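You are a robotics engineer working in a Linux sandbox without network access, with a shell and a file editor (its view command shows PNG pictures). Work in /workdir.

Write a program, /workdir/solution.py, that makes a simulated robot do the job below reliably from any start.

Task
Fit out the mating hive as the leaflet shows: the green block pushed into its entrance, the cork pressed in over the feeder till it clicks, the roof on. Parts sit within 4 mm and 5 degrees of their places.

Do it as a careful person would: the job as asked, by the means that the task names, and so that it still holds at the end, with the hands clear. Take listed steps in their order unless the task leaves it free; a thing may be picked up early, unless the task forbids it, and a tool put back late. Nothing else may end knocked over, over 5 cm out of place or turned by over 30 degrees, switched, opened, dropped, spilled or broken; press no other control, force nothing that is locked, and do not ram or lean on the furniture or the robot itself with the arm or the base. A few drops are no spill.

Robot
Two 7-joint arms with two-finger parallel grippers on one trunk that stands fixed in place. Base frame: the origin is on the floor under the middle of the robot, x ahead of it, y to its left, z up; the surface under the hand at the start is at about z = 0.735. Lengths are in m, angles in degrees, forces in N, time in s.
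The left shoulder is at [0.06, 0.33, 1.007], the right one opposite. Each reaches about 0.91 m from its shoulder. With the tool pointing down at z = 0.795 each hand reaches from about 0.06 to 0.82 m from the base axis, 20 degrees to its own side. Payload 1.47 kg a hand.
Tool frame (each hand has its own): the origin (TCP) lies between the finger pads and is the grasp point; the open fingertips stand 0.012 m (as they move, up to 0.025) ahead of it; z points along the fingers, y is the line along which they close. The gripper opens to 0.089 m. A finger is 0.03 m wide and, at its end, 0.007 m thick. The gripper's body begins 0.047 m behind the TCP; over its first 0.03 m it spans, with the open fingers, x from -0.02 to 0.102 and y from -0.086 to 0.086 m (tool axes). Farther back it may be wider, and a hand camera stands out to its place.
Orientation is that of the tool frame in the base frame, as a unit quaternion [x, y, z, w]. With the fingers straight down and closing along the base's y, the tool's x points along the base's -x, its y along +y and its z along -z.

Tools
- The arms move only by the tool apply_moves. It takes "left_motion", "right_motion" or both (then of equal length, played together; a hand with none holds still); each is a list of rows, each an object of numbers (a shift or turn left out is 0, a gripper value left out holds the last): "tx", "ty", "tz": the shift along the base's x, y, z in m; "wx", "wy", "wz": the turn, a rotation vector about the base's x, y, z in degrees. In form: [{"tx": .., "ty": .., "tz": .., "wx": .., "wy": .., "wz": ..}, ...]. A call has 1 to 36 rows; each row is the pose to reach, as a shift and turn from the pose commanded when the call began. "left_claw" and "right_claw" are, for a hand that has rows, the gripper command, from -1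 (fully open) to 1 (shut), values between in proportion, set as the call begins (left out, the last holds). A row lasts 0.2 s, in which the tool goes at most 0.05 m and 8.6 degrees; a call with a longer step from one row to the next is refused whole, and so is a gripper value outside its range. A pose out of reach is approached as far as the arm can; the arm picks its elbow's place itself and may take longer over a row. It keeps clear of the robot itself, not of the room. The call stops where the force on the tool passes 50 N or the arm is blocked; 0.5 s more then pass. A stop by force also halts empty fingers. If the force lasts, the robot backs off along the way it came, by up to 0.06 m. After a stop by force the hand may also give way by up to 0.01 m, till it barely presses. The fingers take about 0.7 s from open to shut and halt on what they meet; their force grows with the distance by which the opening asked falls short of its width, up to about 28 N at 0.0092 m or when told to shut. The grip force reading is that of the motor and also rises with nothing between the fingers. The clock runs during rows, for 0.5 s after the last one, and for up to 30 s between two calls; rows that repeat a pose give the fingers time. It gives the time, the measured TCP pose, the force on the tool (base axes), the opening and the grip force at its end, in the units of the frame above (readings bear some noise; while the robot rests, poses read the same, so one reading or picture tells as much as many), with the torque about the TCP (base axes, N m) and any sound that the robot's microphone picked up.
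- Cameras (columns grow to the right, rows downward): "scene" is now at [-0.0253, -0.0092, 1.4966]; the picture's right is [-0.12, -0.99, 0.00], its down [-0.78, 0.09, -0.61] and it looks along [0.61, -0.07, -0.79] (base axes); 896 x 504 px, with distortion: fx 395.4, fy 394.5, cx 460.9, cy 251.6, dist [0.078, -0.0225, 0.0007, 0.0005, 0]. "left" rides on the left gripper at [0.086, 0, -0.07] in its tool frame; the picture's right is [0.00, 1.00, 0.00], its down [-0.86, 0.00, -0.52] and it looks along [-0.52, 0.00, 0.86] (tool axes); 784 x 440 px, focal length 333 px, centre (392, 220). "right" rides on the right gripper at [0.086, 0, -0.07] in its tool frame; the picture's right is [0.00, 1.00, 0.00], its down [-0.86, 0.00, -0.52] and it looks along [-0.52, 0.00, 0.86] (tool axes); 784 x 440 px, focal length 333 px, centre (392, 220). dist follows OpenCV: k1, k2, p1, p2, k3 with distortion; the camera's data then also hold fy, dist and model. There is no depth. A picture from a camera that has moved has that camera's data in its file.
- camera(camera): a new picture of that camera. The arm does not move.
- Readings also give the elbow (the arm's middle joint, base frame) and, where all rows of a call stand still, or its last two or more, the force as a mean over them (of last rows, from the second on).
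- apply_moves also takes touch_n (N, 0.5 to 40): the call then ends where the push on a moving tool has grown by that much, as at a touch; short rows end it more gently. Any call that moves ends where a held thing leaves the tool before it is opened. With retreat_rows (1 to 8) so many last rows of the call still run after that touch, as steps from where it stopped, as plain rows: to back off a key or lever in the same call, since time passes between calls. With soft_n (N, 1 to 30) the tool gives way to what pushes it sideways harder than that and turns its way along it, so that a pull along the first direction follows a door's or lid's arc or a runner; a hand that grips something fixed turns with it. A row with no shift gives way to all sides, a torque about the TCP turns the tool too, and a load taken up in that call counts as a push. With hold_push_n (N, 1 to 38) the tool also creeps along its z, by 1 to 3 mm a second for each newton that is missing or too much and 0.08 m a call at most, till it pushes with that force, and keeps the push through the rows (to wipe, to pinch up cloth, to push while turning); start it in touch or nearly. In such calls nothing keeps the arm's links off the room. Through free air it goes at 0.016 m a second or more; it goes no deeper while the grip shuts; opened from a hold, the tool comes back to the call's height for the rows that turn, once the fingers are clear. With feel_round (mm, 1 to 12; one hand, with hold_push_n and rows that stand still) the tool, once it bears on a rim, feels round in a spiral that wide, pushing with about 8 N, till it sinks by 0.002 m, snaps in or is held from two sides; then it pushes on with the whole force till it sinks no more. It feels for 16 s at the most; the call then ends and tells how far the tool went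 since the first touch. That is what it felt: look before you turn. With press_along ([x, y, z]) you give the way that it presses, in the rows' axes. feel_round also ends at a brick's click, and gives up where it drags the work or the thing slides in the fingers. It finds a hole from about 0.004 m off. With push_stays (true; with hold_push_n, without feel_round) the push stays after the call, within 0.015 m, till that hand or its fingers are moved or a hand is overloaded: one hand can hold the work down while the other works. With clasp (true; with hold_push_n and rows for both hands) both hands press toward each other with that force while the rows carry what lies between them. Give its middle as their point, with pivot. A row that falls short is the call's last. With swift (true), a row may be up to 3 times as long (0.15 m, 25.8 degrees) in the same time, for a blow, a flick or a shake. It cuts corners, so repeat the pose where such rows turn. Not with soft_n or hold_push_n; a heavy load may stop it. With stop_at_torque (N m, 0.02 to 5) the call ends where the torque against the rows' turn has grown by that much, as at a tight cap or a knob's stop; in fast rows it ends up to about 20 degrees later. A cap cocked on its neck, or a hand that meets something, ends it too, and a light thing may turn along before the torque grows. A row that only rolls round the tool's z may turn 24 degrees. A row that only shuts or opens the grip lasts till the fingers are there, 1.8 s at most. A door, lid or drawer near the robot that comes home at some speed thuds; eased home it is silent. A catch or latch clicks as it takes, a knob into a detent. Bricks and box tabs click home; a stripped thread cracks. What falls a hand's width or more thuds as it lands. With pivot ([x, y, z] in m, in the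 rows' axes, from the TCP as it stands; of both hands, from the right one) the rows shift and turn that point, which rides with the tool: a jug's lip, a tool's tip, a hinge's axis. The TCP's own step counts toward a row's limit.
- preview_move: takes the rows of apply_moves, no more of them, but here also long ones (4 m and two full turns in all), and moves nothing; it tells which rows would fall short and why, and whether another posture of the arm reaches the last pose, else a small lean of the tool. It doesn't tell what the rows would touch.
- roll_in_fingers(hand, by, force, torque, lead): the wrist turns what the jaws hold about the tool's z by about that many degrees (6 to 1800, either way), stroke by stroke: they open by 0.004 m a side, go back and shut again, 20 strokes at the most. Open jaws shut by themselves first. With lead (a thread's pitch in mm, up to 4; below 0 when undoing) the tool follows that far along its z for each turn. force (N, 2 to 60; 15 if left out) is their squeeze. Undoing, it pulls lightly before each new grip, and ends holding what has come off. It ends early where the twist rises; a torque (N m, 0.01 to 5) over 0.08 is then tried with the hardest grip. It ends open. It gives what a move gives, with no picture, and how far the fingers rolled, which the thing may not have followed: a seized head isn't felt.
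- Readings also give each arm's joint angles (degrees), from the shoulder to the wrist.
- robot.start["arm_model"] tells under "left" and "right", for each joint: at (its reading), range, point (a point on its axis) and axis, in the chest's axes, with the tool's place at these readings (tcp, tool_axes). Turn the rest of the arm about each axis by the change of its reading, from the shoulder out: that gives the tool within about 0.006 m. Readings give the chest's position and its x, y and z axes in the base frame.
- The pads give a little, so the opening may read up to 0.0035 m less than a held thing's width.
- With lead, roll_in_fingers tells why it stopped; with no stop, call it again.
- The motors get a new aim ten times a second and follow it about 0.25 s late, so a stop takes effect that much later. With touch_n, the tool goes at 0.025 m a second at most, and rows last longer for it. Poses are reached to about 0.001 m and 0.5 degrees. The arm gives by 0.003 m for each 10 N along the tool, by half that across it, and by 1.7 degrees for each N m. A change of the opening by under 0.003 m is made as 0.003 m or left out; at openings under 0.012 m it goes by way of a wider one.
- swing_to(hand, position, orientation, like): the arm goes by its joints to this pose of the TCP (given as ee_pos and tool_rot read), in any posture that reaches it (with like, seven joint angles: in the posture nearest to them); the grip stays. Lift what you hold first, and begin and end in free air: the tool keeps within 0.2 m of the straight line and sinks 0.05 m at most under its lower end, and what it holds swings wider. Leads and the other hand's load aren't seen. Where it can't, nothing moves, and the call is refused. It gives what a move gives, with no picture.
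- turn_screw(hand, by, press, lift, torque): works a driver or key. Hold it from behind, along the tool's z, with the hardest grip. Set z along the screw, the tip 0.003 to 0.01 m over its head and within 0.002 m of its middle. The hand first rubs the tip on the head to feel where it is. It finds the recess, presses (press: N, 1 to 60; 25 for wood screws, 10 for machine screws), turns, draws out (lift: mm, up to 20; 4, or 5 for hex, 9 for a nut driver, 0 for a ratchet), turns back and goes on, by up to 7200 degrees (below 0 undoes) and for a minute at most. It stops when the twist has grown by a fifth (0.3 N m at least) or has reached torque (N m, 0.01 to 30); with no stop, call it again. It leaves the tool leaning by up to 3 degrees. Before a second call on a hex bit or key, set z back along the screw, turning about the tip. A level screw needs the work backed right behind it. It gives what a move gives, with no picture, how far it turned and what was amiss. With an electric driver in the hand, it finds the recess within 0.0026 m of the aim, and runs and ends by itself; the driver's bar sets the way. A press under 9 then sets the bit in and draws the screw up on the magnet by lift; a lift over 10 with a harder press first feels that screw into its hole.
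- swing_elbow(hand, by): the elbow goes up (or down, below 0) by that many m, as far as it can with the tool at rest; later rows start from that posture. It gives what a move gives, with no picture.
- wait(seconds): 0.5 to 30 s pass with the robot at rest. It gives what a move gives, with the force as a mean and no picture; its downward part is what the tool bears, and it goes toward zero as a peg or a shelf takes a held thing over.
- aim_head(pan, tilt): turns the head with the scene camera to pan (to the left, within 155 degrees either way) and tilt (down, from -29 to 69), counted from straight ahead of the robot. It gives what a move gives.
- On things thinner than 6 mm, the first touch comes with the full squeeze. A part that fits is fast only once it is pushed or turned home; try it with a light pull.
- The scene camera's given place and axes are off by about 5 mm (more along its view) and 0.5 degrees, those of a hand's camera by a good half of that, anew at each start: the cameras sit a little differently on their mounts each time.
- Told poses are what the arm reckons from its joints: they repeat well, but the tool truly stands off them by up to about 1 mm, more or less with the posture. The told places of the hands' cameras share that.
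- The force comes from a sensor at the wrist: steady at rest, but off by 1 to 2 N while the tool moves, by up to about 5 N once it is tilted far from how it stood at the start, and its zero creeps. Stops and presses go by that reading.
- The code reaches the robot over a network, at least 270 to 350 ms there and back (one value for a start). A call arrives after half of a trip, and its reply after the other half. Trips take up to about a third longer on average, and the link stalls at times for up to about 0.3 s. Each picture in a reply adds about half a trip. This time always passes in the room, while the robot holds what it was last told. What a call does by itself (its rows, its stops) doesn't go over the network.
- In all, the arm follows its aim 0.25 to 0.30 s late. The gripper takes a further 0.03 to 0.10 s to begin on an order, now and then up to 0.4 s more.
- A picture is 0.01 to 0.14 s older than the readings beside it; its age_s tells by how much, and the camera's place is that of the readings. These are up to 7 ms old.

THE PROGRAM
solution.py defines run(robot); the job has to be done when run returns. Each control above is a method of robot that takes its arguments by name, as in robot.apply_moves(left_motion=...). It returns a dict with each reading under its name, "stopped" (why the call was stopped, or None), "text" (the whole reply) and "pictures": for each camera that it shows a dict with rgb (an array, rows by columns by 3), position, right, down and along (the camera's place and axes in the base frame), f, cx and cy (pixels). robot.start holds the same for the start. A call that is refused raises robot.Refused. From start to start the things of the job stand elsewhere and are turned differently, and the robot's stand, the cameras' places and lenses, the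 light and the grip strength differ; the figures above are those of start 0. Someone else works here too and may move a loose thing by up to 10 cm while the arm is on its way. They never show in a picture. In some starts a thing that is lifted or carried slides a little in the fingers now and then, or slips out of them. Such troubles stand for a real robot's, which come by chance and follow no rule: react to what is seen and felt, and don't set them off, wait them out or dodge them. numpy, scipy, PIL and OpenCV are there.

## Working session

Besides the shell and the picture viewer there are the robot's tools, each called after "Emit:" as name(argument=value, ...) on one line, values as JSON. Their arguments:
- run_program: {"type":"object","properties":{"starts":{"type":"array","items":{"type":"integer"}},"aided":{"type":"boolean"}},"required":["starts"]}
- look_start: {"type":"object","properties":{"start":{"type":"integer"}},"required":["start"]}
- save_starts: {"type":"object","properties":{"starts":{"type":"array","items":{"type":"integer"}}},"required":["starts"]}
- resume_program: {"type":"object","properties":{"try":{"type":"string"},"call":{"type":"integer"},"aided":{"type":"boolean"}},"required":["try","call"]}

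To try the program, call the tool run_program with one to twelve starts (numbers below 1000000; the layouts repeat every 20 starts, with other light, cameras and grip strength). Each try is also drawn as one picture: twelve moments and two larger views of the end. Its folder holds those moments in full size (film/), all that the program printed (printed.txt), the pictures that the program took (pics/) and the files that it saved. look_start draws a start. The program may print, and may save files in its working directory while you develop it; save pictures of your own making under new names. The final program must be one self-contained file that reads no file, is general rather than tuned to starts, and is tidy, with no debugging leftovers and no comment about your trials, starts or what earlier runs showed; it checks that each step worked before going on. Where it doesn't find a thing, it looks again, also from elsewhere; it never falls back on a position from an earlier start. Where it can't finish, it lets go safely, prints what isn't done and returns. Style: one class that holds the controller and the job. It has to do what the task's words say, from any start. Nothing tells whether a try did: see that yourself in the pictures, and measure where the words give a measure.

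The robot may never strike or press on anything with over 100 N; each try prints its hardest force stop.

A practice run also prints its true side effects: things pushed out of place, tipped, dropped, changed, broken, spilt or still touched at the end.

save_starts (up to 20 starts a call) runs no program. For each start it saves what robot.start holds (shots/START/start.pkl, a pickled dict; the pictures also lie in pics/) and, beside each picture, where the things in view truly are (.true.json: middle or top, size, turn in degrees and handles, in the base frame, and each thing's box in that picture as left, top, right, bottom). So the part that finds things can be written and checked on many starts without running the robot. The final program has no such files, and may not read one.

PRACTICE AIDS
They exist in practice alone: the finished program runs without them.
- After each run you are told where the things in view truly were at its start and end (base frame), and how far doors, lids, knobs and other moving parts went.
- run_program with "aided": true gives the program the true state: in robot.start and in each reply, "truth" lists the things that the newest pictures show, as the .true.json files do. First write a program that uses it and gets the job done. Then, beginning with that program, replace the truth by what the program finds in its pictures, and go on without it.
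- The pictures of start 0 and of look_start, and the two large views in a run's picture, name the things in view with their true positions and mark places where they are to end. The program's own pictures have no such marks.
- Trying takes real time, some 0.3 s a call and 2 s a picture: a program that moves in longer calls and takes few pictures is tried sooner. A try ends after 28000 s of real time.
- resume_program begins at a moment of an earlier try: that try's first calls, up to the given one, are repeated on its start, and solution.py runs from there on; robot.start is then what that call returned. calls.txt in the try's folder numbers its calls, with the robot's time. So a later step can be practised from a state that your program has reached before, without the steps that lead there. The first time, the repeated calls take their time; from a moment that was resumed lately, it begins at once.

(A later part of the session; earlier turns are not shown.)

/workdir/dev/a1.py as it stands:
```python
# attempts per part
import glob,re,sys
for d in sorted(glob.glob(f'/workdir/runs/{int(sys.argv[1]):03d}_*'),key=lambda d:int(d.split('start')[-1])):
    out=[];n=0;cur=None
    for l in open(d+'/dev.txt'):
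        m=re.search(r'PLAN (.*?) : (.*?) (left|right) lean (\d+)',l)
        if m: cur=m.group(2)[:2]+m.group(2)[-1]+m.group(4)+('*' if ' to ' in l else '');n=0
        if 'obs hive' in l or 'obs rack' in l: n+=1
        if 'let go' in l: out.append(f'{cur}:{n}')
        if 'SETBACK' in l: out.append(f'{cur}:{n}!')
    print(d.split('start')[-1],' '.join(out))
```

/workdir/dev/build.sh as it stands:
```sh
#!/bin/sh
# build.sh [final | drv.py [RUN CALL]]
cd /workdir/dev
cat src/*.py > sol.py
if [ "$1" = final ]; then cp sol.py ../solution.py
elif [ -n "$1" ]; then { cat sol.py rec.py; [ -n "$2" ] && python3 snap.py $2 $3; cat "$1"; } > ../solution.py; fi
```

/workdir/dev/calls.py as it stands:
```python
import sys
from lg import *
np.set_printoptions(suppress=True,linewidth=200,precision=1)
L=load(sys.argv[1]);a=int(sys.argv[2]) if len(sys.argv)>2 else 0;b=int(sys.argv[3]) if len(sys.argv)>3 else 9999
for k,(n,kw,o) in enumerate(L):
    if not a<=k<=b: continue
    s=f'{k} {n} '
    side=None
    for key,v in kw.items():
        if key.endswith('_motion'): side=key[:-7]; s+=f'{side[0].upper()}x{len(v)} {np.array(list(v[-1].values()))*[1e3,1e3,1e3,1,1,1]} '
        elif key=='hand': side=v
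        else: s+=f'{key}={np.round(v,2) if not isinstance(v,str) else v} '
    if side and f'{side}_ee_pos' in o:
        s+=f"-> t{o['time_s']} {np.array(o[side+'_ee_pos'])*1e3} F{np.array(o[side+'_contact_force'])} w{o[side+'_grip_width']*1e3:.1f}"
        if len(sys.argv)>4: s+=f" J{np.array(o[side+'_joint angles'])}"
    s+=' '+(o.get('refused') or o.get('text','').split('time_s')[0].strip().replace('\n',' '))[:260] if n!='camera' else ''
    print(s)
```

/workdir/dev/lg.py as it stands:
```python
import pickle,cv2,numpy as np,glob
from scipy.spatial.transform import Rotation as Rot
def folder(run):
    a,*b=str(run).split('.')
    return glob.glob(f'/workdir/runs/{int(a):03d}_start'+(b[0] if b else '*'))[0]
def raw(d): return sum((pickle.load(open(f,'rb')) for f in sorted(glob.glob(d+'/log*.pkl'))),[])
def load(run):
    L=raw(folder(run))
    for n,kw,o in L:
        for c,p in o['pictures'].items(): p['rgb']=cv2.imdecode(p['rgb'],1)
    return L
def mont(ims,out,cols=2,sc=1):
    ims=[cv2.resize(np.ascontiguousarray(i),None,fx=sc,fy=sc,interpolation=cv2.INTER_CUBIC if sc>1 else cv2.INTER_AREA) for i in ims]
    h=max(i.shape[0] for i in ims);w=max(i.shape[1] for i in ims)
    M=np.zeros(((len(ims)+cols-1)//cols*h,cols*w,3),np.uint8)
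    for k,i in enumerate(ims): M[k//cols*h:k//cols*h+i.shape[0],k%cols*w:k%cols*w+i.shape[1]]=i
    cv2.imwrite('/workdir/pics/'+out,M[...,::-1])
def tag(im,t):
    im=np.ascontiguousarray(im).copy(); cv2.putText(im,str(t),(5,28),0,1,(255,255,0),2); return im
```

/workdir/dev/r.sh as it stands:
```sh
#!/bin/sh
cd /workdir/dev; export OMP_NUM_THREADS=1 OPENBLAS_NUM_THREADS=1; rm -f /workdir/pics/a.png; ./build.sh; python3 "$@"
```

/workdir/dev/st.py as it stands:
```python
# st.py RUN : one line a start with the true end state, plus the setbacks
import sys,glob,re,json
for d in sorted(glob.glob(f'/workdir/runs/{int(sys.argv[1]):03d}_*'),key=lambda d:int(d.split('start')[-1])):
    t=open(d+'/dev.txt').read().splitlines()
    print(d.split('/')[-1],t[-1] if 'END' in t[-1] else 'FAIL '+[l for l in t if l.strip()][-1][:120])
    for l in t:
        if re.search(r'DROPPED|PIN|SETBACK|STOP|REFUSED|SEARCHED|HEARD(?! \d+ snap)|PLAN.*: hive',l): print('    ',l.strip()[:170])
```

Emit:
run_program(starts=[64,65,66,67,68,69,70,71,72,73,74,75], aided=true)

```text
start 64: the program ran to its end; ended at 838 s after 334 calls; force stops 0; side effects: none; picture: runs/029_start64/film.png
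truly, at the start (base frame, m): hive box middle [0.578, -0.254, 0.798], turned -99.0 degrees; wax frame middle [0.58, 0.144, 0.801], turned -90.0 degrees; wax frame middle [0.58, 0.102, 0.801], turned -90.0 degrees; wax frame middle [0.58, 0.06, 0.801], turned -90.0 degrees; wax frame middle [0.58, 0.018, 0.801], turned -90.0 degrees; queen excluder middle [0.58, -0.028, 0.796], turned -90.0 degrees; feeder tub middle [0.416, 0.128, 0.786], turned 85.0 degrees; entrance block middle [0.588, 0.249, 0.746], turned 63.0 degrees; crown board middle [0.382, -0.272, 0.747], turned -93.0 degrees; hive roof middle [0.573, -0.568, 0.776], turned -162.0 degrees; cork middle [0.352, -0.081, 0.747], turned -178.0 degrees
truly, at the end (base frame, m): hive box middle [0.575, -0.259, 0.798], turned -100.0 degrees; entrance block middle [0.531, -0.216, 0.758], turned -100.0 degrees; crown board middle [0.596, -0.262, 0.865], turned -100.0 degrees; hive roof middle [0.594, -0.264, 0.888], turned -100.0 degrees

start 65: the program ran to its end; ended at 495 s after 122 calls; force stops 0; side effects: porch hive block is still touched; picture: runs/029_start65/film.png
truly, at the start (base frame, m): hive box middle [0.438, -0.157, 0.798], turned -92.0 degrees; wax frame middle [0.48, 0.244, 0.801], turned -90.0 degrees; wax frame middle [0.48, 0.202, 0.801], turned -90.0 degrees; wax frame middle [0.48, 0.16, 0.801], turned -90.0 degrees; wax frame middle [0.48, 0.118, 0.801], turned -90.0 degrees; queen excluder middle [0.48, 0.072, 0.796], turned -90.0 degrees; feeder tub middle [0.273, 0.12, 0.786], turned 111.0 degrees; entrance block middle [0.377, 0.031, 0.746], turned 115.0 degrees; crown board middle [0.257, -0.184, 0.747], turned -89.0 degrees; hive roof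 middle [0.46, -0.528, 0.776], turned -4.0 degrees; cork middle [0.573, -0.048, 0.747], turned 161.0 degrees; hive leaflet middle [0.73, -0.12, 0.868], turned -89.0 degrees
truly, at the end (base frame, m): hive box middle [0.438, -0.161, 0.798], turned -78.0 degrees; wax frame middle [0.48, 0.244, 0.801], turned -90.0 degrees; wax frame middle [0.48, 0.202, 0.801], turned -90.0 degrees; wax frame middle [0.48, 0.16, 0.801], turned -90.0 degrees; wax frame middle [0.48, 0.118, 0.801], turned -90.0 degrees; queen excluder middle [0.48, 0.072, 0.796], turned -90.0 degrees; feeder tub middle [0.273, 0.12, 0.786], turned 111.0 degrees; entrance block middle [0.194, -0.022, 0.746], turned 137.0 degrees; crown board middle [0.257, -0.184, 0.747], turned -89.0 degrees; hive roof middle [0.46, -0.528, 0.776], turned -4.0 degrees; cork middle [0.573, -0.048, 0.747], turned 161.0 degrees
Stopped: there is no room to fit the block. Not fitted: block, excluder, feeder, frame 1, frame 2, frame 3, frame 4, board, cork, roof.

start 66: the program ran to its end; ended at 539 s after 229 calls; force stops 0; side effects: none; picture: runs/029_start66/film.png
truly, at the start (base frame, m): hive box middle [0.476, -0.322, 0.798], turned -76.0 degrees; wax frame middle [0.48, 0.094, 0.801], turned -90.0 degrees; wax frame middle [0.48, 0.052, 0.801], turned -90.0 degrees; wax frame middle [0.48, 0.01, 0.801], turned -90.0 degrees; wax frame middle [0.48, -0.032, 0.801], turned -90.0 degrees; queen excluder middle [0.48, -0.078, 0.796], turned -90.0 degrees; feeder tub middle [0.353, 0.215, 0.786], turned -171.0 degrees; entrance block middle [0.35, -0.082, 0.746], turned -176.0 degrees; crown board middle [0.273, -0.274, 0.747], turned -84.0 degrees; hive roof middle [0.531,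 -0.655, 0.776], turned -108.0 degrees; cork middle [0.371, 0.006, 0.747], turned 129.0 degrees; hive leaflet middle [0.732, -0.211, 0.868], turned -92.0 degrees
truly, at the end (base frame, m): hive box middle [0.477, -0.324, 0.798], turned -63.0 degrees; wax frame middle [0.472, -0.271, 0.803], turned -63.0 degrees; wax frame middle [0.488, -0.301, 0.803], turned -63.0 degrees; wax frame middle [0.504, -0.332, 0.803], turned -63.0 degrees; queen excluder middle [0.515, -0.355, 0.798], turned -63.0 degrees; feeder tub middle [0.531, -0.385, 0.798], turned 117.0 degrees; entrance block middle [0.415, -0.316, 0.758], turned -63.0 degrees; crown board middle [0.495, -0.315, 0.865], turned -63.0 degrees; hive roof middle [0.494, -0.314, 0.888], turned 117.0 degrees; cork middle [0.53, -0.384, 0.865], turned 76.0 degrees

start 67: the program ran to its end; ended at 923 s after 346 calls; force stops 0; side effects: none; picture: runs/029_start67/film.png
truly, at the start (base frame, m): hive box middle [0.5, -0.178, 0.798], turned -92.0 degrees; wax frame middle [0.53, 0.194, 0.801], turned -90.0 degrees; wax frame middle [0.53, 0.152, 0.801], turned -90.0 degrees; wax frame middle [0.53, 0.11, 0.801], turned -90.0 degrees; wax frame middle [0.53, 0.068, 0.801], turned -90.0 degrees; queen excluder middle [0.53, 0.022, 0.796], turned -90.0 degrees; feeder tub middle [0.37, 0.178, 0.786], turned 26.0 degrees; entrance block middle [0.362, 0.315, 0.746], turned -129.0 degrees; crown board middle [0.32, -0.209, 0.747], turned -88.0 degrees; hive roof middle [0.465, -0.511, 0.776], turned 140.0 degrees; cork middle [0.296, -0.029, 0.747], turned -144.0 degrees; hive leaflet middle [0.76, -0.101, 0.868], turned -85.0 degrees
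truly, at the end (base frame, m): hive box middle [0.503, -0.176, 0.798], turned -92.0 degrees; entrance block middle [0.454, -0.14, 0.758], turned -92.0 degrees; crown board middle [0.524, -0.178, 0.865], turned -92.0 degrees; hive roof middle [0.525, -0.176, 0.888], turned -93.0 degrees; cork middle [0.521, -0.255, 0.865], turned 170.0 degrees

start 68: the program ran to its end; ended at 567 s after 236 calls; force stops 0; side effects: none; picture: runs/029_start68/film.png
truly, at the start (base frame, m): hive box middle [0.519, -0.103, 0.798], turned -82.0 degrees; wax frame middle [0.53, 0.244, 0.801], turned -90.0 degrees; wax frame middle [0.53, 0.202, 0.801], turned -90.0 degrees; wax frame middle [0.53, 0.16, 0.801], turned -90.0 degrees; wax frame middle [0.53, 0.118, 0.801], turned -90.0 degrees; queen excluder middle [0.53, 0.072, 0.796], turned -90.0 degrees; feeder tub middle [0.668, 0.305, 0.786], turned 122.0 degrees; entrance block middle [0.379, 0.146, 0.746], turned 43.0 degrees; crown board middle [0.326, -0.168, 0.747], turned -98.0 degrees; hive roof middle [0.481, -0.454, 0.776], turned -143.0 degrees; cork middle [0.336, 0.04, 0.747], turned -8.0 degrees
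truly, at the end (base frame, m): hive box middle [0.521, -0.104, 0.798], turned -82.0 degrees; feeder tub middle [0.552, -0.177, 0.798], turned -83.0 degrees; entrance block middle [0.466, -0.076, 0.758], turned -82.0 degrees; crown board middle [0.54, -0.101, 0.865], turned -82.0 degrees; hive roof middle [0.54, -0.103, 0.888], turned 98.0 degrees; cork middle [0.55, -0.178, 0.865], turned -34.0 degrees

start 69: the program ran to its end; ended at 35 s after 14 calls; force stops 0; side effects: none; picture: runs/029_start69/film.png
truly, at the start (base frame, m): hive box middle [0.458, -0.287, 0.798], turned -97.0 degrees; wax frame middle [0.48, 0.144, 0.801], turned -90.0 degrees; wax frame middle [0.48, 0.102, 0.801], turned -90.0 degrees; wax frame middle [0.48, 0.06, 0.801], turned -90.0 degrees; wax frame middle [0.48, 0.018, 0.801], turned -90.0 degrees; queen excluder middle [0.48, -0.028, 0.796], turned -90.0 degrees; feeder tub middle [0.333, 0.175, 0.786], turned 153.0 degrees; entrance block middle [0.363, -0.038, 0.746], turned 80.0 degrees; crown board middle [0.268, -0.24, 0.747], turned -84.0 degrees; hive roof middle [0.596, -0.559, 0.776], turned -18.0 degrees; cork middle [0.301, 0.085, 0.747], turned -108.0 degrees; hive leaflet middle [0.714, -0.184, 0.868], turned -102.0 degrees
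truly, at the end (base frame, m): hive box middle [0.458, -0.287, 0.798], turned -97.0 degrees; wax frame middle [0.48, 0.144, 0.801], turned -90.0 degrees; wax frame middle [0.48, 0.102, 0.801], turned -90.0 degrees; wax frame middle [0.48, 0.06, 0.801], turned -90.0 degrees; wax frame middle [0.48, 0.018, 0.801], turned -90.0 degrees; queen excluder middle [0.48, -0.028, 0.796], turned -90.0 degrees; feeder tub middle [0.333, 0.175, 0.786], turned 153.0 degrees; entrance block middle [0.363, -0.038, 0.746], turned 80.0 degrees; crown board middle [0.268, -0.24, 0.747], turned -84.0 degrees; hive roof middle [0.596, -0.559, 0.776], turned -18.0 degrees; cork middle [0.301, 0.085, 0.747], turned -108.0 degrees; hive leaflet middle [0.714, -0.184, 0.868], turned -102.0 degrees
  return _methods._mean(a, axis=axis, dtype=dtype,
  ret = um.true_divide(
  r = _umath_linalg.det(a, signature=signature)
failed

start 70: the program ran to its end; ended at 576 s after 226 calls; force stops 0; side effects: none; picture: runs/029_start70/film.png
truly, at the start (base frame, m): hive box middle [0.489, -0.181, 0.798], turned -94.0 degrees; wax frame middle [0.48, 0.194, 0.801], turned -90.0 degrees; wax frame middle [0.48, 0.152, 0.801], turned -90.0 degrees; wax frame middle [0.48, 0.11, 0.801], turned -90.0 degrees; wax frame middle [0.48, 0.068, 0.801], turned -90.0 degrees; queen excluder middle [0.48, 0.022, 0.796], turned -90.0 degrees; feeder tub middle [0.298, 0.225, 0.786], turned -1.0 degrees; entrance block middle [0.327, 0.076, 0.746], turned 157.0 degrees; crown board middle [0.289, -0.204, 0.747], turned -102.0 degrees; hive roof middle [0.418, -0.461, 0.776], turned 6.0 degrees; cork middle [0.333, -0.052, 0.747], turned -156.0 degrees
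truly, at the end (base frame, m): hive box middle [0.489, -0.182, 0.798], turned -94.0 degrees; feeder tub middle [0.505, -0.259, 0.798], turned -94.0 degrees; entrance block middle [0.441, -0.143, 0.758], turned -94.0 degrees; crown board middle [0.51, -0.184, 0.865], turned -94.0 degrees; hive roof middle [0.51, -0.184, 0.888], turned -93.0 degrees; cork middle [0.505, -0.261, 0.865], turned 102.0 degrees

start 71: the program ran to its end; ended at 613 s after 263 calls; force stops 0; side effects: none; picture: runs/029_start71/film.png
truly, at the start (base frame, m): hive box middle [0.556, -0.23, 0.798], turned 91.0 degrees; wax frame middle [0.58, 0.144, 0.801], turned -90.0 degrees; wax frame middle [0.58, 0.102, 0.801], turned -90.0 degrees; wax frame middle [0.58, 0.06, 0.801], turned -90.0 degrees; wax frame middle [0.58, 0.018, 0.801], turned -90.0 degrees; queen excluder middle [0.58, -0.028, 0.796], turned -90.0 degrees; feeder tub middle [0.446, 0.212, 0.786], turned 45.0 degrees; entrance block middle [0.437, 0.089, 0.746], turned 148.0 degrees; crown board middle [0.385, -0.26, 0.747], turned -92.0 degrees; hive roof middle [0.521, -0.559, 0.776], turned -133.0 degrees; cork middle [0.46, 0.017, 0.747], turned 174.0 degrees; hive leaflet middle [0.835, -0.326, 0.868], turned -89.0 degrees
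truly, at the end (base frame, m): hive box middle [0.557, -0.232, 0.798], turned 91.0 degrees; wax frame middle [0.537, -0.213, 0.803], turned -89.0 degrees; wax frame middle [0.538, -0.248, 0.803], turned -89.0 degrees; wax frame middle [0.539, -0.282, 0.803], turned -89.0 degrees; wax frame middle [0.539, -0.315, 0.803], turned -89.0 degrees; queen excluder middle [0.537, -0.187, 0.798], turned -89.0 degrees; feeder tub middle [0.536, -0.155, 0.798], turned 91.0 degrees; crown board middle [0.537, -0.233, 0.865], turned 91.0 degrees; hive roof middle [0.538, -0.233, 0.888], turned -89.0 degrees; cork middle [0.536, -0.156, 0.865], turned 15.0 degrees

start 72: the program ran to its end; ended at 541 s after 223 calls; force stops 0; side effects: none; picture: runs/029_start72/film.png
truly, at the start (base frame, m): hive box middle [0.475, -0.211, 0.798], turned -82.0 degrees; wax frame middle [0.48, 0.144, 0.801], turned -90.0 degrees; wax frame middle [0.48, 0.102, 0.801], turned -90.0 degrees; wax frame middle [0.48, 0.06, 0.801], turned -90.0 degrees; wax frame middle [0.48, 0.018, 0.801], turned -90.0 degrees; queen excluder middle [0.48, -0.028, 0.796], turned -90.0 degrees; feeder tub middle [0.268, 0.162, 0.786], turned -93.0 degrees; entrance block middle [0.265, -0.01, 0.746], turned 175.0 degrees; crown board middle [0.273, -0.265, 0.747], turned -95.0 degrees; hive roof middle [0.436, -0.66, 0.776], turned 1.0 degrees; cork middle [0.341, 0.044, 0.747], turned 6.0 degrees; hive leaflet middle [0.716, -0.216, 0.868], turned -87.0 degrees
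truly, at the end (base frame, m): hive box middle [0.476, -0.211, 0.798], turned -82.0 degrees; feeder tub middle [0.508, -0.284, 0.798], turned 98.0 degrees; entrance block middle [0.421, -0.184, 0.758], turned -82.0 degrees; crown board middle [0.497, -0.208, 0.865], turned -82.0 degrees; hive roof middle [0.496, -0.206, 0.888], turned -82.0 degrees; cork middle [0.508, -0.284, 0.865], turned -56.0 degrees

start 73: the program ran to its end; ended at 562 s after 232 calls; force stops 0; side effects: none; picture: runs/029_start73/film.png
truly, at the start (base frame, m): hive box middle [0.545, -0.095, 0.798], turned -97.0 degrees; wax frame middle [0.58, 0.244, 0.801], turned -90.0 degrees; wax frame middle [0.58, 0.202, 0.801], turned -90.0 degrees; wax frame middle [0.58, 0.16, 0.801], turned -90.0 degrees; wax frame middle [0.58, 0.118, 0.801], turned -90.0 degrees; queen excluder middle [0.58, 0.072, 0.796], turned -90.0 degrees; feeder tub middle [0.604, 0.366, 0.786], turned 47.0 degrees; entrance block middle [0.395, 0.026, 0.746], turned 26.0 degrees; crown board middle [0.374, -0.186, 0.747], turned -88.0 degrees; hive roof middle [0.591, -0.459, 0.776], turned 90.0 degrees; cork middle [0.353, 0.136, 0.747], turned -40.0 degrees; hive leaflet middle [0.851, -0.16, 0.868], turned -89.0 degrees
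truly, at the end (base frame, m): hive box middle [0.542, -0.093, 0.798], turned -96.0 degrees; feeder tub middle [0.555, -0.171, 0.798], turned -96.0 degrees; entrance block middle [0.495, -0.054, 0.758], turned -96.0 degrees; crown board middle [0.562, -0.095, 0.865], turned -96.0 degrees; hive roof middle [0.562, -0.096, 0.888], turned -95.0 degrees; cork middle [0.554, -0.172, 0.865], turned -73.0 degrees

start 74: the program ran to its end; ended at 517 s after 205 calls; force stops 0; side effects: none; picture: runs/029_start74/film.png
truly, at the start (base frame, m): hive box middle [0.514, -0.186, 0.798], turned 80.0 degrees; wax frame middle [0.53, 0.244, 0.801], turned -90.0 degrees; wax frame middle [0.53, 0.202, 0.801], turned -90.0 degrees; wax frame middle [0.53, 0.16, 0.801], turned -90.0 degrees; wax frame middle [0.53, 0.118, 0.801], turned -90.0 degrees; queen excluder middle [0.53, 0.072, 0.796], turned -90.0 degrees; feeder tub middle [0.36, 0.267, 0.786], turned -119.0 degrees; entrance block middle [0.407, 0.129, 0.746], turned -56.0 degrees; crown board middle [0.325, -0.178, 0.747], turned -92.0 degrees; hive roof middle [0.597, -0.549, 0.776], turned -169.0 degrees; cork middle [0.588, 0.003, 0.747], turned 171.0 degrees; hive leaflet middle [0.757, -0.101, 0.868], turned -93.0 degrees
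truly, at the end (base frame, m): hive box middle [0.513, -0.188, 0.798], turned 80.0 degrees; wax frame middle [0.496, -0.166, 0.803], turned -100.0 degrees; wax frame middle [0.49, -0.2, 0.803], turned -100.0 degrees; wax frame middle [0.484, -0.233, 0.803], turned -101.0 degrees; wax frame middle [0.479, -0.266, 0.803], turned -100.0 degrees; queen excluder middle [0.501, -0.141, 0.798], turned -100.0 degrees; feeder tub middle [0.506, -0.11, 0.798], turned 80.0 degrees; entrance block middle [0.557, -0.232, 0.758], turned 80.0 degrees; crown board middle [0.493, -0.184, 0.865], turned 80.0 degrees; hive roof middle [0.493, -0.184, 0.888], turned -100.0 degrees; cork middle [0.507, -0.108, 0.865], turned 122.0 degrees

start 75: the program ran to its end; ended at 527 s after 228 calls; force stops 0; side effects: none; picture: runs/029_start75/film.png
truly, at the start (base frame, m): hive box middle [0.541, -0.203, 0.798], turned 89.0 degrees; wax frame middle [0.53, 0.144, 0.801], turned -90.0 degrees; wax frame middle [0.53, 0.102, 0.801], turned -90.0 degrees; wax frame middle [0.53, 0.06, 0.801], turned -90.0 degrees; wax frame middle [0.53, 0.018, 0.801], turned -90.0 degrees; queen excluder middle [0.53, -0.028, 0.796], turned -90.0 degrees; feeder tub middle [0.324, 0.189, 0.786], turned 36.0 degrees; entrance block middle [0.324, -0.056, 0.746], turned 74.0 degrees; crown board middle [0.333, -0.222, 0.747], turned 100.0 degrees; hive roof middle [0.419, -0.492, 0.776], turned -8.0 degrees; cork middle [0.412, 0.021, 0.747], turned -171.0 degrees; hive leaflet middle [0.793, -0.258, 0.868], turned -94.0 degrees
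truly, at the end (base frame, m): hive box middle [0.539, -0.208, 0.798], turned 74.0 degrees; wax frame middle [0.525, -0.184, 0.803], turned -106.0 degrees; wax frame middle [0.515, -0.217, 0.803], turned -106.0 degrees; wax frame middle [0.507, -0.25, 0.803], turned -106.0 degrees; wax frame middle [0.498, -0.283, 0.803], turned -106.0 degrees; queen excluder middle [0.531, -0.159, 0.798], turned -106.0 degrees; feeder tub middle [0.541, -0.128, 0.798], turned 74.0 degrees; crown board middle [0.52, -0.203, 0.865], turned 74.0 degrees; hive roof middle [0.52, -0.202, 0.888], turned 74.0 degrees; cork middle [0.541, -0.129, 0.865], turned 20.0 degrees
```

```bash
cd /workdir/dev; python3 st.py 29 | sed 's/; the commanded pose is now the measured one//' | grep -v "STOP.*left the tool"; python3 a1.py 29; for d in ../runs/029*; do grep -A1 "let go at \[-3[3-7]" $d/dev.txt | grep inspect | cut -c1-60; done
```

```text
029_start64 334 t838 END
     HEARD 21 thud
     !! SETBACK 21 the block slipped out of the fingers
     40 t134 PIN block [570.2 152.4 785. ] [572.6 155.0 772.6 | -69.9 -69.0 -69.2] slant 90 err -0.3 0.0 -1.5 yaw -4.0 tilt 90 cpu 7
     !! SETBACK 104 the excluder doesn't sit right
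     122 t356 PIN excluder [ 586.3 -298.7  785. ] [592.4 -300.6 850.2 | 0.0 0.4 -99.9] slant 0 err 1.2 -0.4 0.7 yaw -0.9 tilt 0 cpu 9
     HEARD 298 thud
     !! SETBACK 298 the roof slipped out of the fingers
     316 t782 PIN roof [ 564.5 -513.   785. ] [567.1 -510.9 734.6 | 0.5 0.3 173.6] slant 0 err 0.3 0.2 -0.4 yaw -0.4 tilt 0 cpu 9
029_start65 FAIL 122 t495 GAVE UP
     14 t33 PLAN block : hive left lean 0 cost 0.2 to [458.0 -157.3 735.7 | -0.0 -0.0 -77.6] cpu 9
     HEARD 36 thud
     !! SETBACK 36 the block slipped out of the fingers
     55 t165 PIN block [189.4 -10.1 785. ] [191.7 -11.5 757.1 | -90.4 -145.4 18.7] slant 165 err 0.2 -0.8 0.4 yaw -0.8 tilt 164 cpu 6
     !! SETBACK 55 there is no room to fit the block
     !! SETBACK 66 there is no room to fit the block
     !! SETBACK 77 there is no room to fit the block
     !! SETBACK 88 there is no room to fit the block
     !! SETBACK 99 there is no room to fit the block
     !! SETBACK 110 there is no room to fit the block
     !! SETBACK 121 there is no room to fit the block
029_start66 229 t538 END
     14 t33 PLAN block : hive right lean 0 cost 0.2 to [495.1 -317.1 735.4 | -0.1 -0.0 -62.4] cpu 6
029_start67 346 t923 END
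     HEARD 22 thud
     !! SETBACK 22 the block slipped out of the fingers
     41 t136 PIN block [362.  307.2 785. ] [362.8 307.6 758.1 | 55.8 -170.4 -4.6] slant 177 err 0.5 0.1 1.2 yaw 0.2 tilt 180 cpu 7
     !! SETBACK 144 the frame 1 slipped out of the fingers
     162 t473 PIN frame 1 [ 521.5 -210.5  785. ] [519.9 -203.9 865.4 | -3.5 -4.8 -95.6] slant 5 err 0.4 -1.2 -0.4 yaw 0.3 tilt 5 cpu 9
     !! SETBACK 270 the fingers missed the cork
     HEARD 311 thud
     !! SETBACK 311 the roof slipped out of the fingers
     329 t866 PIN roof [ 454.  -508.5  785. ] [456.4 -508.8 733.9 | 0.2 0.2 139.8] slant 0 err -0.4 -1.7 -1.1 yaw 0.8 tilt 0 cpu 10
029_start68 236 t567 END
029_start69 FAIL numpy.linalg.LinAlgError: SVD did not converge
029_start70 226 t576 END
029_start71 263 t613 END
     !! SETBACK 38 the block can't be lined up
     !! SETBACK 61 the block can't be lined up
029_start72 223 t541 END
     !! SETBACK 151 the fingers met something on their way to the board
029_start73 232 t562 END
029_start74 205 t517 END
029_start75 228 t526 END
     14 t34 PLAN block : hive right lean 0 cost 0.2 to [519.3 -201.4 735.4 | 0.1 0.0 74.6] cpu 5
     !! SETBACK 159 the fingers missed the board
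64 blk16:0! blk45*:0 blk16:1 exr0:1 exr0:1! exr0:1 fer0:1 fr10:1 fr215:1 fr315:1 fr40*:1 fr40:1 bod0:1 cok0:1 rof0:0! rof0:1
65 hie0*:1 blk8*:0! blk8*:0! blk8*:0! blk8*:0! blk8*:0! blk8*:0! blk8*:0! blk8*:0!
66 hie0*:1 blk0*:0 blk16:1 exr0:1 fer0:1 fr10:1 fr20:1 fr30:1 fr40:1 bod15:1 cok15:1 rof0:1
67 blk12:0! blk135*:0 blk45*:0 blk16:1 exr0:1 fer0:1 fr10:0! fr10:1 fr215:1 fr315:1 fr40:1 bod0:1 cok0:0! cok0:1 rof0:0! rof0:1
68 blk0*:0 blk16:1 exr0:1 fer0*:0 fer0:1 fr115:1 fr215:1 fr30:1 fr40:1 bod0:1 cok0:1 rof0:1
69 
70 blk15*:0 blk16:1 exr0:1 fer0:1 fr10:1 fr20:1 fr315:1 fr40:1 bod15:1 cok0:1 rof0:1
71 blk12*:0 blk16:1! blk20*:0 blk16:1! blk21*:0 blk16:1 exr0:1 fer8:1 fr10:1 fr215:1 fr315:1 fr430:1 bod0:1 cok0:1 rof0:1
72 blk30:1 exr0:1 fer0:1 fr10:1 fr20:1 fr30:1 fr40:1 bod15:0! bod15:1 cok0:1 rof0:1
73 blk16:1 exr10:1 fer0*:0 fer0:1 fr115:1 fr215:1 fr30:1 fr40:1 bod0:1 cok0:1 rof0:1
74 blk30:1 exr0:1 fer0:1 fr10:1 fr215:1 fr315:1 fr415:1 bod0:1 cok0:1 rof0:1
75 hie0*:1 blk12:1 exr0:1 fer0:1 fr10:1 fr20:1 fr315:1 fr415:1 bod0:0! bod0:1 cok0:1 rof0:1
   79 t239 inspect [-34.4 -70.9 12.0 | 0.0 -0.0 0.1] err -0.
   64 t190 inspect [-35.5 -70.9 11.9 | 0.0 -0.0 -0.0] err -0
   98 t305 inspect [-33.9 -70.9 12.0 | -0.0 0.1 0.1] err 0.0
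   50 t152 inspect [-34.6 -70.9 12.0 | -0.0 0.0 -0.1] err -0
   51 t162 inspect [-34.6 -70.8 12.1 | -0.0 0.0 0.0] err 0.9
   98 t260 inspect [-34.9 -71.5 11.7 | -0.0 0.0 -0.1] err 0.
   36 t111 inspect [-34.7 -71.1 11.9 | 0.0 0.0 -0.0] err 0.8
   36 t114 inspect [-34.0 -71.0 12.1 | -0.0 0.0 -0.0] err 1.
   35 t114 inspect [-35.7 -70.6 11.9 | -0.0 -0.0 0.1] err -0
   46 t132 inspect [-35.0 -70.7 12.1 | -0.1 -0.0 -0.0] err -
```

```bash
cd /workdir/dev; sed -n 1,12p ../runs/029_start65/dev.txt | cut -c1-150; python3 calls.py 29.65 33 37 | cut -c1-200; sed -n 2,32p ../runs/029_start71/dev.txt | cut -c1-150; sed -n '/PLAN excluder/,/PLAN feeder/p' ../runs/029_start64/dev.txt | cut -c1-170; cat > x.py <<'EOF'
from lg import *
L=load('29.69');ims=[L[0][2]['pictures'][c]['rgb'] for c in('scene','left','right')]
ims.append([o for n,k,o in L if o['pictures']][-1]['pictures']['right']['rgb'])
L=load('29.65');ims+=[list(L[k][2]['pictures'].values())[0]['rgb'] for k in range(45,56) if L[k][2]['pictures']][-2:]
mont(ims,'a.png',2,0.75)
EOF
./r.sh x.py
```

```text
14 t33 survey cpu 37 hive err -0.0 0.3 0.7 yaw 0.4 tilt 0; rack no truth; leaflet err -18.7 -2.3 1.6 yaw -0.0 tilt 0; block err 0.4 -1.3 -0.1 yaw -0.2
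14 t33 PLAN block : hive left lean 0 cost 0.2 to [458.0 -157.3 735.7 | -0.0 -0.0 -77.6] cpu 9
   17 t73 obs hive moved 0.3 0.0 sh 0.82 col 0.93 n 600 err 0.1 0.5 0.6 yaw 0.4 tilt 0
   20 t79 took w16.0 [-0.1  0.4  1.1]
   21 t81 let go at [0.0 0.0 0.0 | 0.0 0.0 0.0] [ 0.3 -1.5  0.1]
   26 t88 obs hive moved 0.5 0.2 sh 0.82 col 0.93 n 642 err 0.1 -0.1 0.6 yaw 0.2 tilt 0
26 t88 PLAN block : block left lean 8 cost 3.2 to [260.0 -20.0 735.0 | 0.0 0.0 90.0] cpu 4
   28 t97 obs block moved 1.9 0.2 sh 0.89 col 0.94 n 159 err 0.4 0.6 -0.4 yaw -0.0 tilt 0
   31 t108 took w58.0 [ 0.  -0.2  0.3]
   34 t112 held [-1.3 0.1 0.6 | 0.1 1.3 -0.1] w58.0 err 1.6 -0.1 0.4 yaw -0.1 tilt 0
   HEARD 36 thud
   STOP 36 stopped in row 5 (left hand): the held thing left the tool; the commanded pose is now the measured one
33 apply_moves Lx4 [-116.3  -58.1    0.     0.    -0.   -25. ] -> t112.3 [274.3 -20.  904.7] F[ 0.4  0.  -0.1] w58.0 
34 camera camera=left 
35 apply_moves Lx1 [-1.1  0.2 -0.5  0.1 -1.3 -0.1] -> t114.0 [273.4 -19.5 904.6] F[ 0.3 -0.2  0.1] w58.0 
36 apply_moves touch_n=3 Lx28 [   0.     0.  -136.1    0.    -0.     0. ] -> t115.7 [273.2 -20.  882.1] F[-0.1 -0.2 -0.2] w0.0 
37 apply_moves Lx3 [ 0.   0.  43.8  0.  -0.   0. ] -> t117.2 [272.5 -20.1 926.1] F[ 0.3 -0.7  0.2] w0.0 
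14 t34 PLAN block : block left lean 12 cost 3.1 to [380.0 -20.0 735.0 | 0.0 0.0 180.0] cpu 2
   17 t72 obs block moved 1.0 0.0 sh 0.82 col 0.95 n 146 err 0.3 -0.0 -0.5 yaw -0.3 tilt 0
   20 t83 took w58.0 [ 0.5 -0.8  2.5]
   23 t88 held [-0.7 0.1 0.4 | -0.0 -1.0 0.0] w58.0 err 0.4 1.4 -0.8 yaw 0.8 tilt 0
   26 t98 let go at [213.3 154.3 -0.8 | -0.2 -0.2 89.2] [ 0.1 -0.3 -0.1]
29 t103 PLAN block : block right lean 16 cost 2.3  cpu 1
   32 t112 obs block moved 3.0 0.6 sh 0.90 col 0.96 n 129 err -0.2 -1.0 -0.1 yaw 0.4 tilt 0
   35 t123 took w58.0 [0.6 0.6 0.6]
   38 t130 held [-1.2 0.3 -0.3 | -0.1 4.3 0.1] w58.0 err 0.2 -1.5 -1.1 yaw -0.3 tilt 0
   38 t130 obs hive moved 1.1 0.1 sh 0.89 col 0.95 n 587 err 0.8 -1.0 0.1 yaw -0.6 tilt 0
!! SETBACK 38 the block can't be lined up
44 t139 survey cpu 1 hive err 1.2 -0.0 0.7 yaw -0.4 tilt 0; rack no truth; leaflet err -18.4 -1.5 1.5 yaw -0.5 tilt 0; block err 0.4 -1.1 -1.4 yaw 0.2
44 t139 PLAN block : block right lean 20 cost 2.6 to [380.0 -20.0 735.0 | 0.0 0.0 135.0] cpu 1
   47 t147 held [0.7 0.1 -0.5 | -0.0 -2.6 0.0] w58.0 err 0.8 -1.2 -0.0 yaw 0.4 tilt 4
   50 t158 let go at [211.5 154.7 0.1 | -0.0 -0.1 44.9] [0.5 0.9 0.3]
53 t163 PLAN block : block right lean 16 cost 2.4  cpu 1
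   55 t165 obs block moved 0.8 0.1 sh 0.83 col 0.97 n 120 err -0.4 -1.6 -0.3 yaw -0.1 tilt 0
   58 t176 took w58.0 [0.9 1.  0.7]
   61 t182 held [-1.9 -0.1 -0.4 | 0.1 5.3 -0.0] w58.0 err 0.2 -0.6 -1.5 yaw 0.0 tilt 0
   61 t182 obs hive moved 1.2 0.2 sh 0.90 col 0.96 n 593 err 0.8 -1.1 0.1 yaw -0.6 tilt 0
!! SETBACK 61 the block can't be lined up
68 t193 survey cpu 1 hive err 1.5 -0.2 0.9 yaw -0.3 tilt 0; rack no truth; leaflet err -18.4 -1.5 1.5 yaw -0.5 tilt 0; block err -0.4 -1.2 -1.8 yaw -0
68 t193 PLAN block : block right lean 21 cost 2.7 to [380.0 -20.0 735.0 | 0.0 0.0 135.0] cpu 1
   71 t201 held [1.1 0.1 1.2 | -0.0 -5.1 0.1] w58.0 err -1.4 -2.1 -1.0 yaw -0.9 tilt 5
   74 t212 let go at [212.5 155.4 -1.4 | 0.0 -0.4 44.3] [1.  0.8 0.7]
77 t217 PLAN block : block right lean 16 cost 2.4  cpu 1
   79 t219 obs block moved 0.8 0.2 sh 0.91 col 0.98 n 131 err -0.3 -1.8 -0.4 yaw -0.8 tilt 0
   82 t230 took w58.0 [0.6 0.8 0.6]
   85 t235 held [-0.2 0.0 0.4 | -0.1 -0.2 0.1] w58.0 err -0.5 -0.4 -1.1 yaw -0.1 tilt 0
   85 t235 obs hive moved 1.1 0.2 sh 0.94 col 0.96 n 602 err 1.2 -0.8 -0.0 yaw -0.6 tilt 0
   88 t243 held [0.0 -0.1 -0.1 | -0.1 0.1 0.1] w58.0 err -1.3 -1.0 -0.8 yaw 0.4 tilt 0
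79 t239 PLAN excluder : excluder right lean 0 cost 0.4  cpu 0
   83 t251 obs excluder moved 2.2 0.1 sh 0.89 col 0.97 n 180 err 0.8 0.1 0.3 yaw -0.3 tilt 0
   86 t258 took w4.1 [-0.4  0.9  0. ]
   89 t263 held [-0.0 0.1 -0.0 | 0.0 0.0 -0.1] w4.1 err 1.7 -0.5 -0.8 yaw -0.7 tilt 0
   89 t263 obs hive moved 2.2 0.1 sh 0.86 col 0.87 n 847 err 0.8 0.8 0.2 yaw -0.6 tilt 0
   99 t302 let go at [44.7 0.1 121.2 | 0.1 0.3 -0.1] [-0.2  0.9  0.2]
   104 t308 inspect [34.1 5.0 120.9 | -0.2 -0.2 -0.1] err 4.5 0.4 6.4 yaw -0.9 tilt 0 | hive err -0.1 0.4 0.1 yaw -0.7 tilt 0
!! SETBACK 104 the excluder doesn't sit right
   122 t356 PIN excluder [ 586.3 -298.7  785. ] [592.4 -300.6 850.2 | 0.0 0.4 -99.9] slant 0 err 1.2 -0.4 0.7 yaw -0.9 tilt 0 cpu 9
122 t356 survey cpu 23 hive err 0.1 0.4 0.0 yaw -0.8 tilt 0; rack no truth; leaflet err -17.0 17.9 1.5 yaw -0.2 tilt 0; excluder err 1.2 -0.4 0.7 yaw -0.9 tilt 0; feeder 
122 t356 PLAN excluder : excluder right lean 0 cost 0.4  cpu 0
   124 t367 obs excluder moved 0.3 0.1 sh 0.74 col 0.92 n 154 err 1.4 -0.3 0.6 yaw -0.9 tilt 0
   127 t375 took w4.1 [-0.1  0.7  0. ]
   130 t379 held [-0.0 0.1 -0.0 | 0.1 0.0 -0.1] w4.1 err 1.5 -0.3 0.2 yaw 0.0 tilt 1
   130 t379 obs hive moved 0.2 0.0 sh 0.85 col 0.91 n 810 err 0.2 0.5 0.1 yaw -0.8 tilt 0
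   135 t396 let go at [45.0 0.5 115.0 | 0.0 0.2 -0.1] [-0.4  0.9  0.9]
   140 t404 inspect [44.3 0.5 114.4 | -0.0 -0.1 -0.0] err 0.1 -0.4 -0.1 yaw -0.2 tilt 0 | hive err -0.2 -0.1 -0.0 yaw -0.2 tilt 0
140 t404 PLAN feeder : feeder right lean 0 cost 0.8  cpu 0
```

View /workdir/pics/a.png

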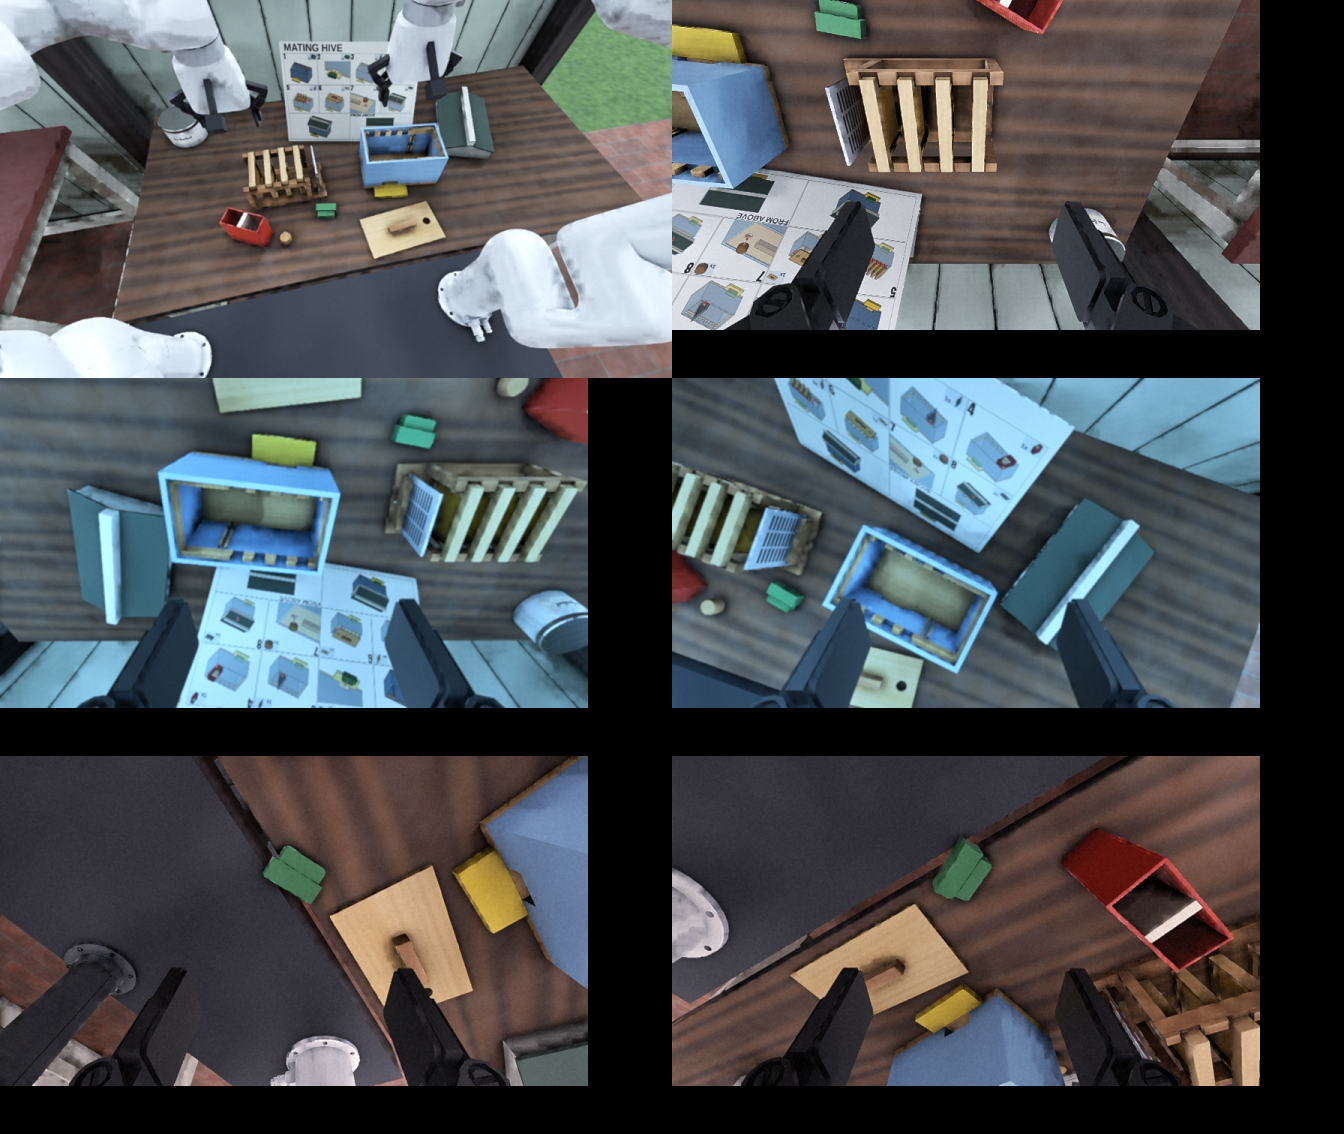

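Emit:
save_starts(starts=[1000,1001,1002,1003,1004,1005,1006,1007,1008,1009,1010,1011,1012,1013,1014,1015,1016,1017,1018,1019])

```text
shots/1000: start.pkl, pics/000_scene.true.json, pics/000_right.true.json, pics/000_left.true.json
shots/1001: start.pkl, pics/000_scene.true.json, pics/000_right.true.json, pics/000_left.true.json
shots/1002: start.pkl, pics/000_scene.true.json, pics/000_right.true.json, pics/000_left.true.json
shots/1003: start.pkl, pics/000_scene.true.json, pics/000_right.true.json, pics/000_left.true.json
shots/1004: start.pkl, pics/000_scene.true.json, pics/000_right.true.json, pics/000_left.true.json
shots/1005: start.pkl, pics/000_scene.true.json, pics/000_right.true.json, pics/000_left.true.json
shots/1006: start.pkl, pics/000_scene.true.json, pics/000_right.true.json, pics/000_left.true.json
shots/1007: start.pkl, pics/000_scene.true.json, pics/000_right.true.json, pics/000_left.true.json
shots/1008: start.pkl, pics/000_scene.true.json, pics/000_right.true.json, pics/000_left.true.json
shots/1009: start.pkl, pics/000_scene.true.json, pics/000_right.true.json, pics/000_left.true.json
shots/1010: start.pkl, pics/000_scene.true.json, pics/000_right.true.json, pics/000_left.true.json
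shots/1011: start.pkl, pics/000_scene.true.json, pics/000_right.true.json, pics/000_left.true.json
shots/1012: start.pkl, pics/000_scene.true.json, pics/000_right.true.json, pics/000_left.true.json
shots/1013: start.pkl, pics/000_scene.true.json, pics/000_right.true.json, pics/000_left.true.json
shots/1014: start.pkl, pics/000_scene.true.json, pics/000_right.true.json, pics/000_left.true.json
shots/1015: start.pkl, pics/000_scene.true.json, pics/000_right.true.json, pics/000_left.true.json
shots/1016: start.pkl, pics/000_scene.true.json, pics/000_right.true.json, pics/000_left.true.json
shots/1017: start.pkl, pics/000_scene.true.json, pics/000_right.true.json, pics/000_left.true.json
shots/1018: start.pkl, pics/000_scene.true.json, pics/000_right.true.json, pics/000_left.true.json
shots/1019: start.pkl, pics/000_scene.true.json, pics/000_right.true.json, pics/000_left.true.json
```

Emit:
save_starts(starts=[1020,1021,1022,1023,1024,1025,1026,1027,1028,1029,1030,1031,1032,1033,1034,1035,1036,1037,1038,1039])

```text
shots/1020: start.pkl, pics/000_scene.true.json, pics/000_right.true.json, pics/000_left.true.json
shots/1021: start.pkl, pics/000_scene.true.json, pics/000_right.true.json, pics/000_left.true.json
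shots/1022: start.pkl, pics/000_scene.true.json, pics/000_right.true.json, pics/000_left.true.json
shots/1023: start.pkl, pics/000_scene.true.json, pics/000_right.true.json, pics/000_left.true.json
shots/1024: start.pkl, pics/000_scene.true.json, pics/000_right.true.json, pics/000_left.true.json
shots/1025: start.pkl, pics/000_scene.true.json, pics/000_right.true.json, pics/000_left.true.json
shots/1026: start.pkl, pics/000_scene.true.json, pics/000_right.true.json, pics/000_left.true.json
shots/1027: start.pkl, pics/000_scene.true.json, pics/000_right.true.json, pics/000_left.true.json
shots/1028: start.pkl, pics/000_scene.true.json, pics/000_right.true.json, pics/000_left.true.json
shots/1029: start.pkl, pics/000_scene.true.json, pics/000_right.true.json, pics/000_left.true.json
shots/1030: start.pkl, pics/000_scene.true.json, pics/000_right.true.json, pics/000_left.true.json
shots/1031: start.pkl, pics/000_scene.true.json, pics/000_right.true.json, pics/000_left.true.json
shots/1032: start.pkl, pics/000_scene.true.json, pics/000_right.true.json, pics/000_left.true.json
shots/1033: start.pkl, pics/000_scene.true.json, pics/000_right.true.json, pics/000_left.true.json
shots/1034: start.pkl, pics/000_scene.true.json, pics/000_right.true.json, pics/000_left.true.json
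shots/1035: start.pkl, pics/000_scene.true.json, pics/000_right.true.json, pics/000_left.true.json
shots/1036: start.pkl, pics/000_scene.true.json, pics/000_right.true.json, pics/000_left.true.json
shots/1037: start.pkl, pics/000_scene.true.json, pics/000_right.true.json, pics/000_left.true.json
shots/1038: start.pkl, pics/000_scene.true.json, pics/000_right.true.json, pics/000_left.true.json
shots/1039: start.pkl, pics/000_scene.true.json, pics/000_right.true.json, pics/000_left.true.json
```

Emit:
save_starts(starts=[1040,1041,1042,1043,1044,1045,1046,1047,1048,1049,1050,1051,1052,1053,1054,1055,1056,1057,1058,1059])

```text
shots/1040: start.pkl, pics/000_scene.true.json, pics/000_right.true.json, pics/000_left.true.json
shots/1041: start.pkl, pics/000_scene.true.json, pics/000_right.true.json, pics/000_left.true.json
shots/1042: start.pkl, pics/000_scene.true.json, pics/000_right.true.json, pics/000_left.true.json
shots/1043: start.pkl, pics/000_scene.true.json, pics/000_right.true.json, pics/000_left.true.json
shots/1044: start.pkl, pics/000_scene.true.json, pics/000_right.true.json, pics/000_left.true.json
shots/1045: start.pkl, pics/000_scene.true.json, pics/000_right.true.json, pics/000_left.true.json
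shots/1046: start.pkl, pics/000_scene.true.json, pics/000_right.true.json, pics/000_left.true.json
shots/1047: start.pkl, pics/000_scene.true.json, pics/000_right.true.json, pics/000_left.true.json
shots/1048: start.pkl, pics/000_scene.true.json, pics/000_right.true.json, pics/000_left.true.json
shots/1049: start.pkl, pics/000_scene.true.json, pics/000_right.true.json, pics/000_left.true.json
shots/1050: start.pkl, pics/000_scene.true.json, pics/000_right.true.json, pics/000_left.true.json
shots/1051: start.pkl, pics/000_scene.true.json, pics/000_right.true.json, pics/000_left.true.json
shots/1052: start.pkl, pics/000_scene.true.json, pics/000_right.true.json, pics/000_left.true.json
shots/1053: start.pkl, pics/000_scene.true.json, pics/000_right.true.json, pics/000_left.true.json
shots/1054: start.pkl, pics/000_scene.true.json, pics/000_right.true.json, pics/000_left.true.json
shots/1055: start.pkl, pics/000_scene.true.json, pics/000_right.true.json, pics/000_left.true.json
shots/1056: start.pkl, pics/000_scene.true.json, pics/000_right.true.json, pics/000_left.true.json
shots/1057: start.pkl, pics/000_scene.true.json, pics/000_right.true.json, pics/000_left.true.json
shots/1058: start.pkl, pics/000_scene.true.json, pics/000_right.true.json, pics/000_left.true.json
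shots/1059: start.pkl, pics/000_scene.true.json, pics/000_right.true.json, pics/000_left.true.json
```

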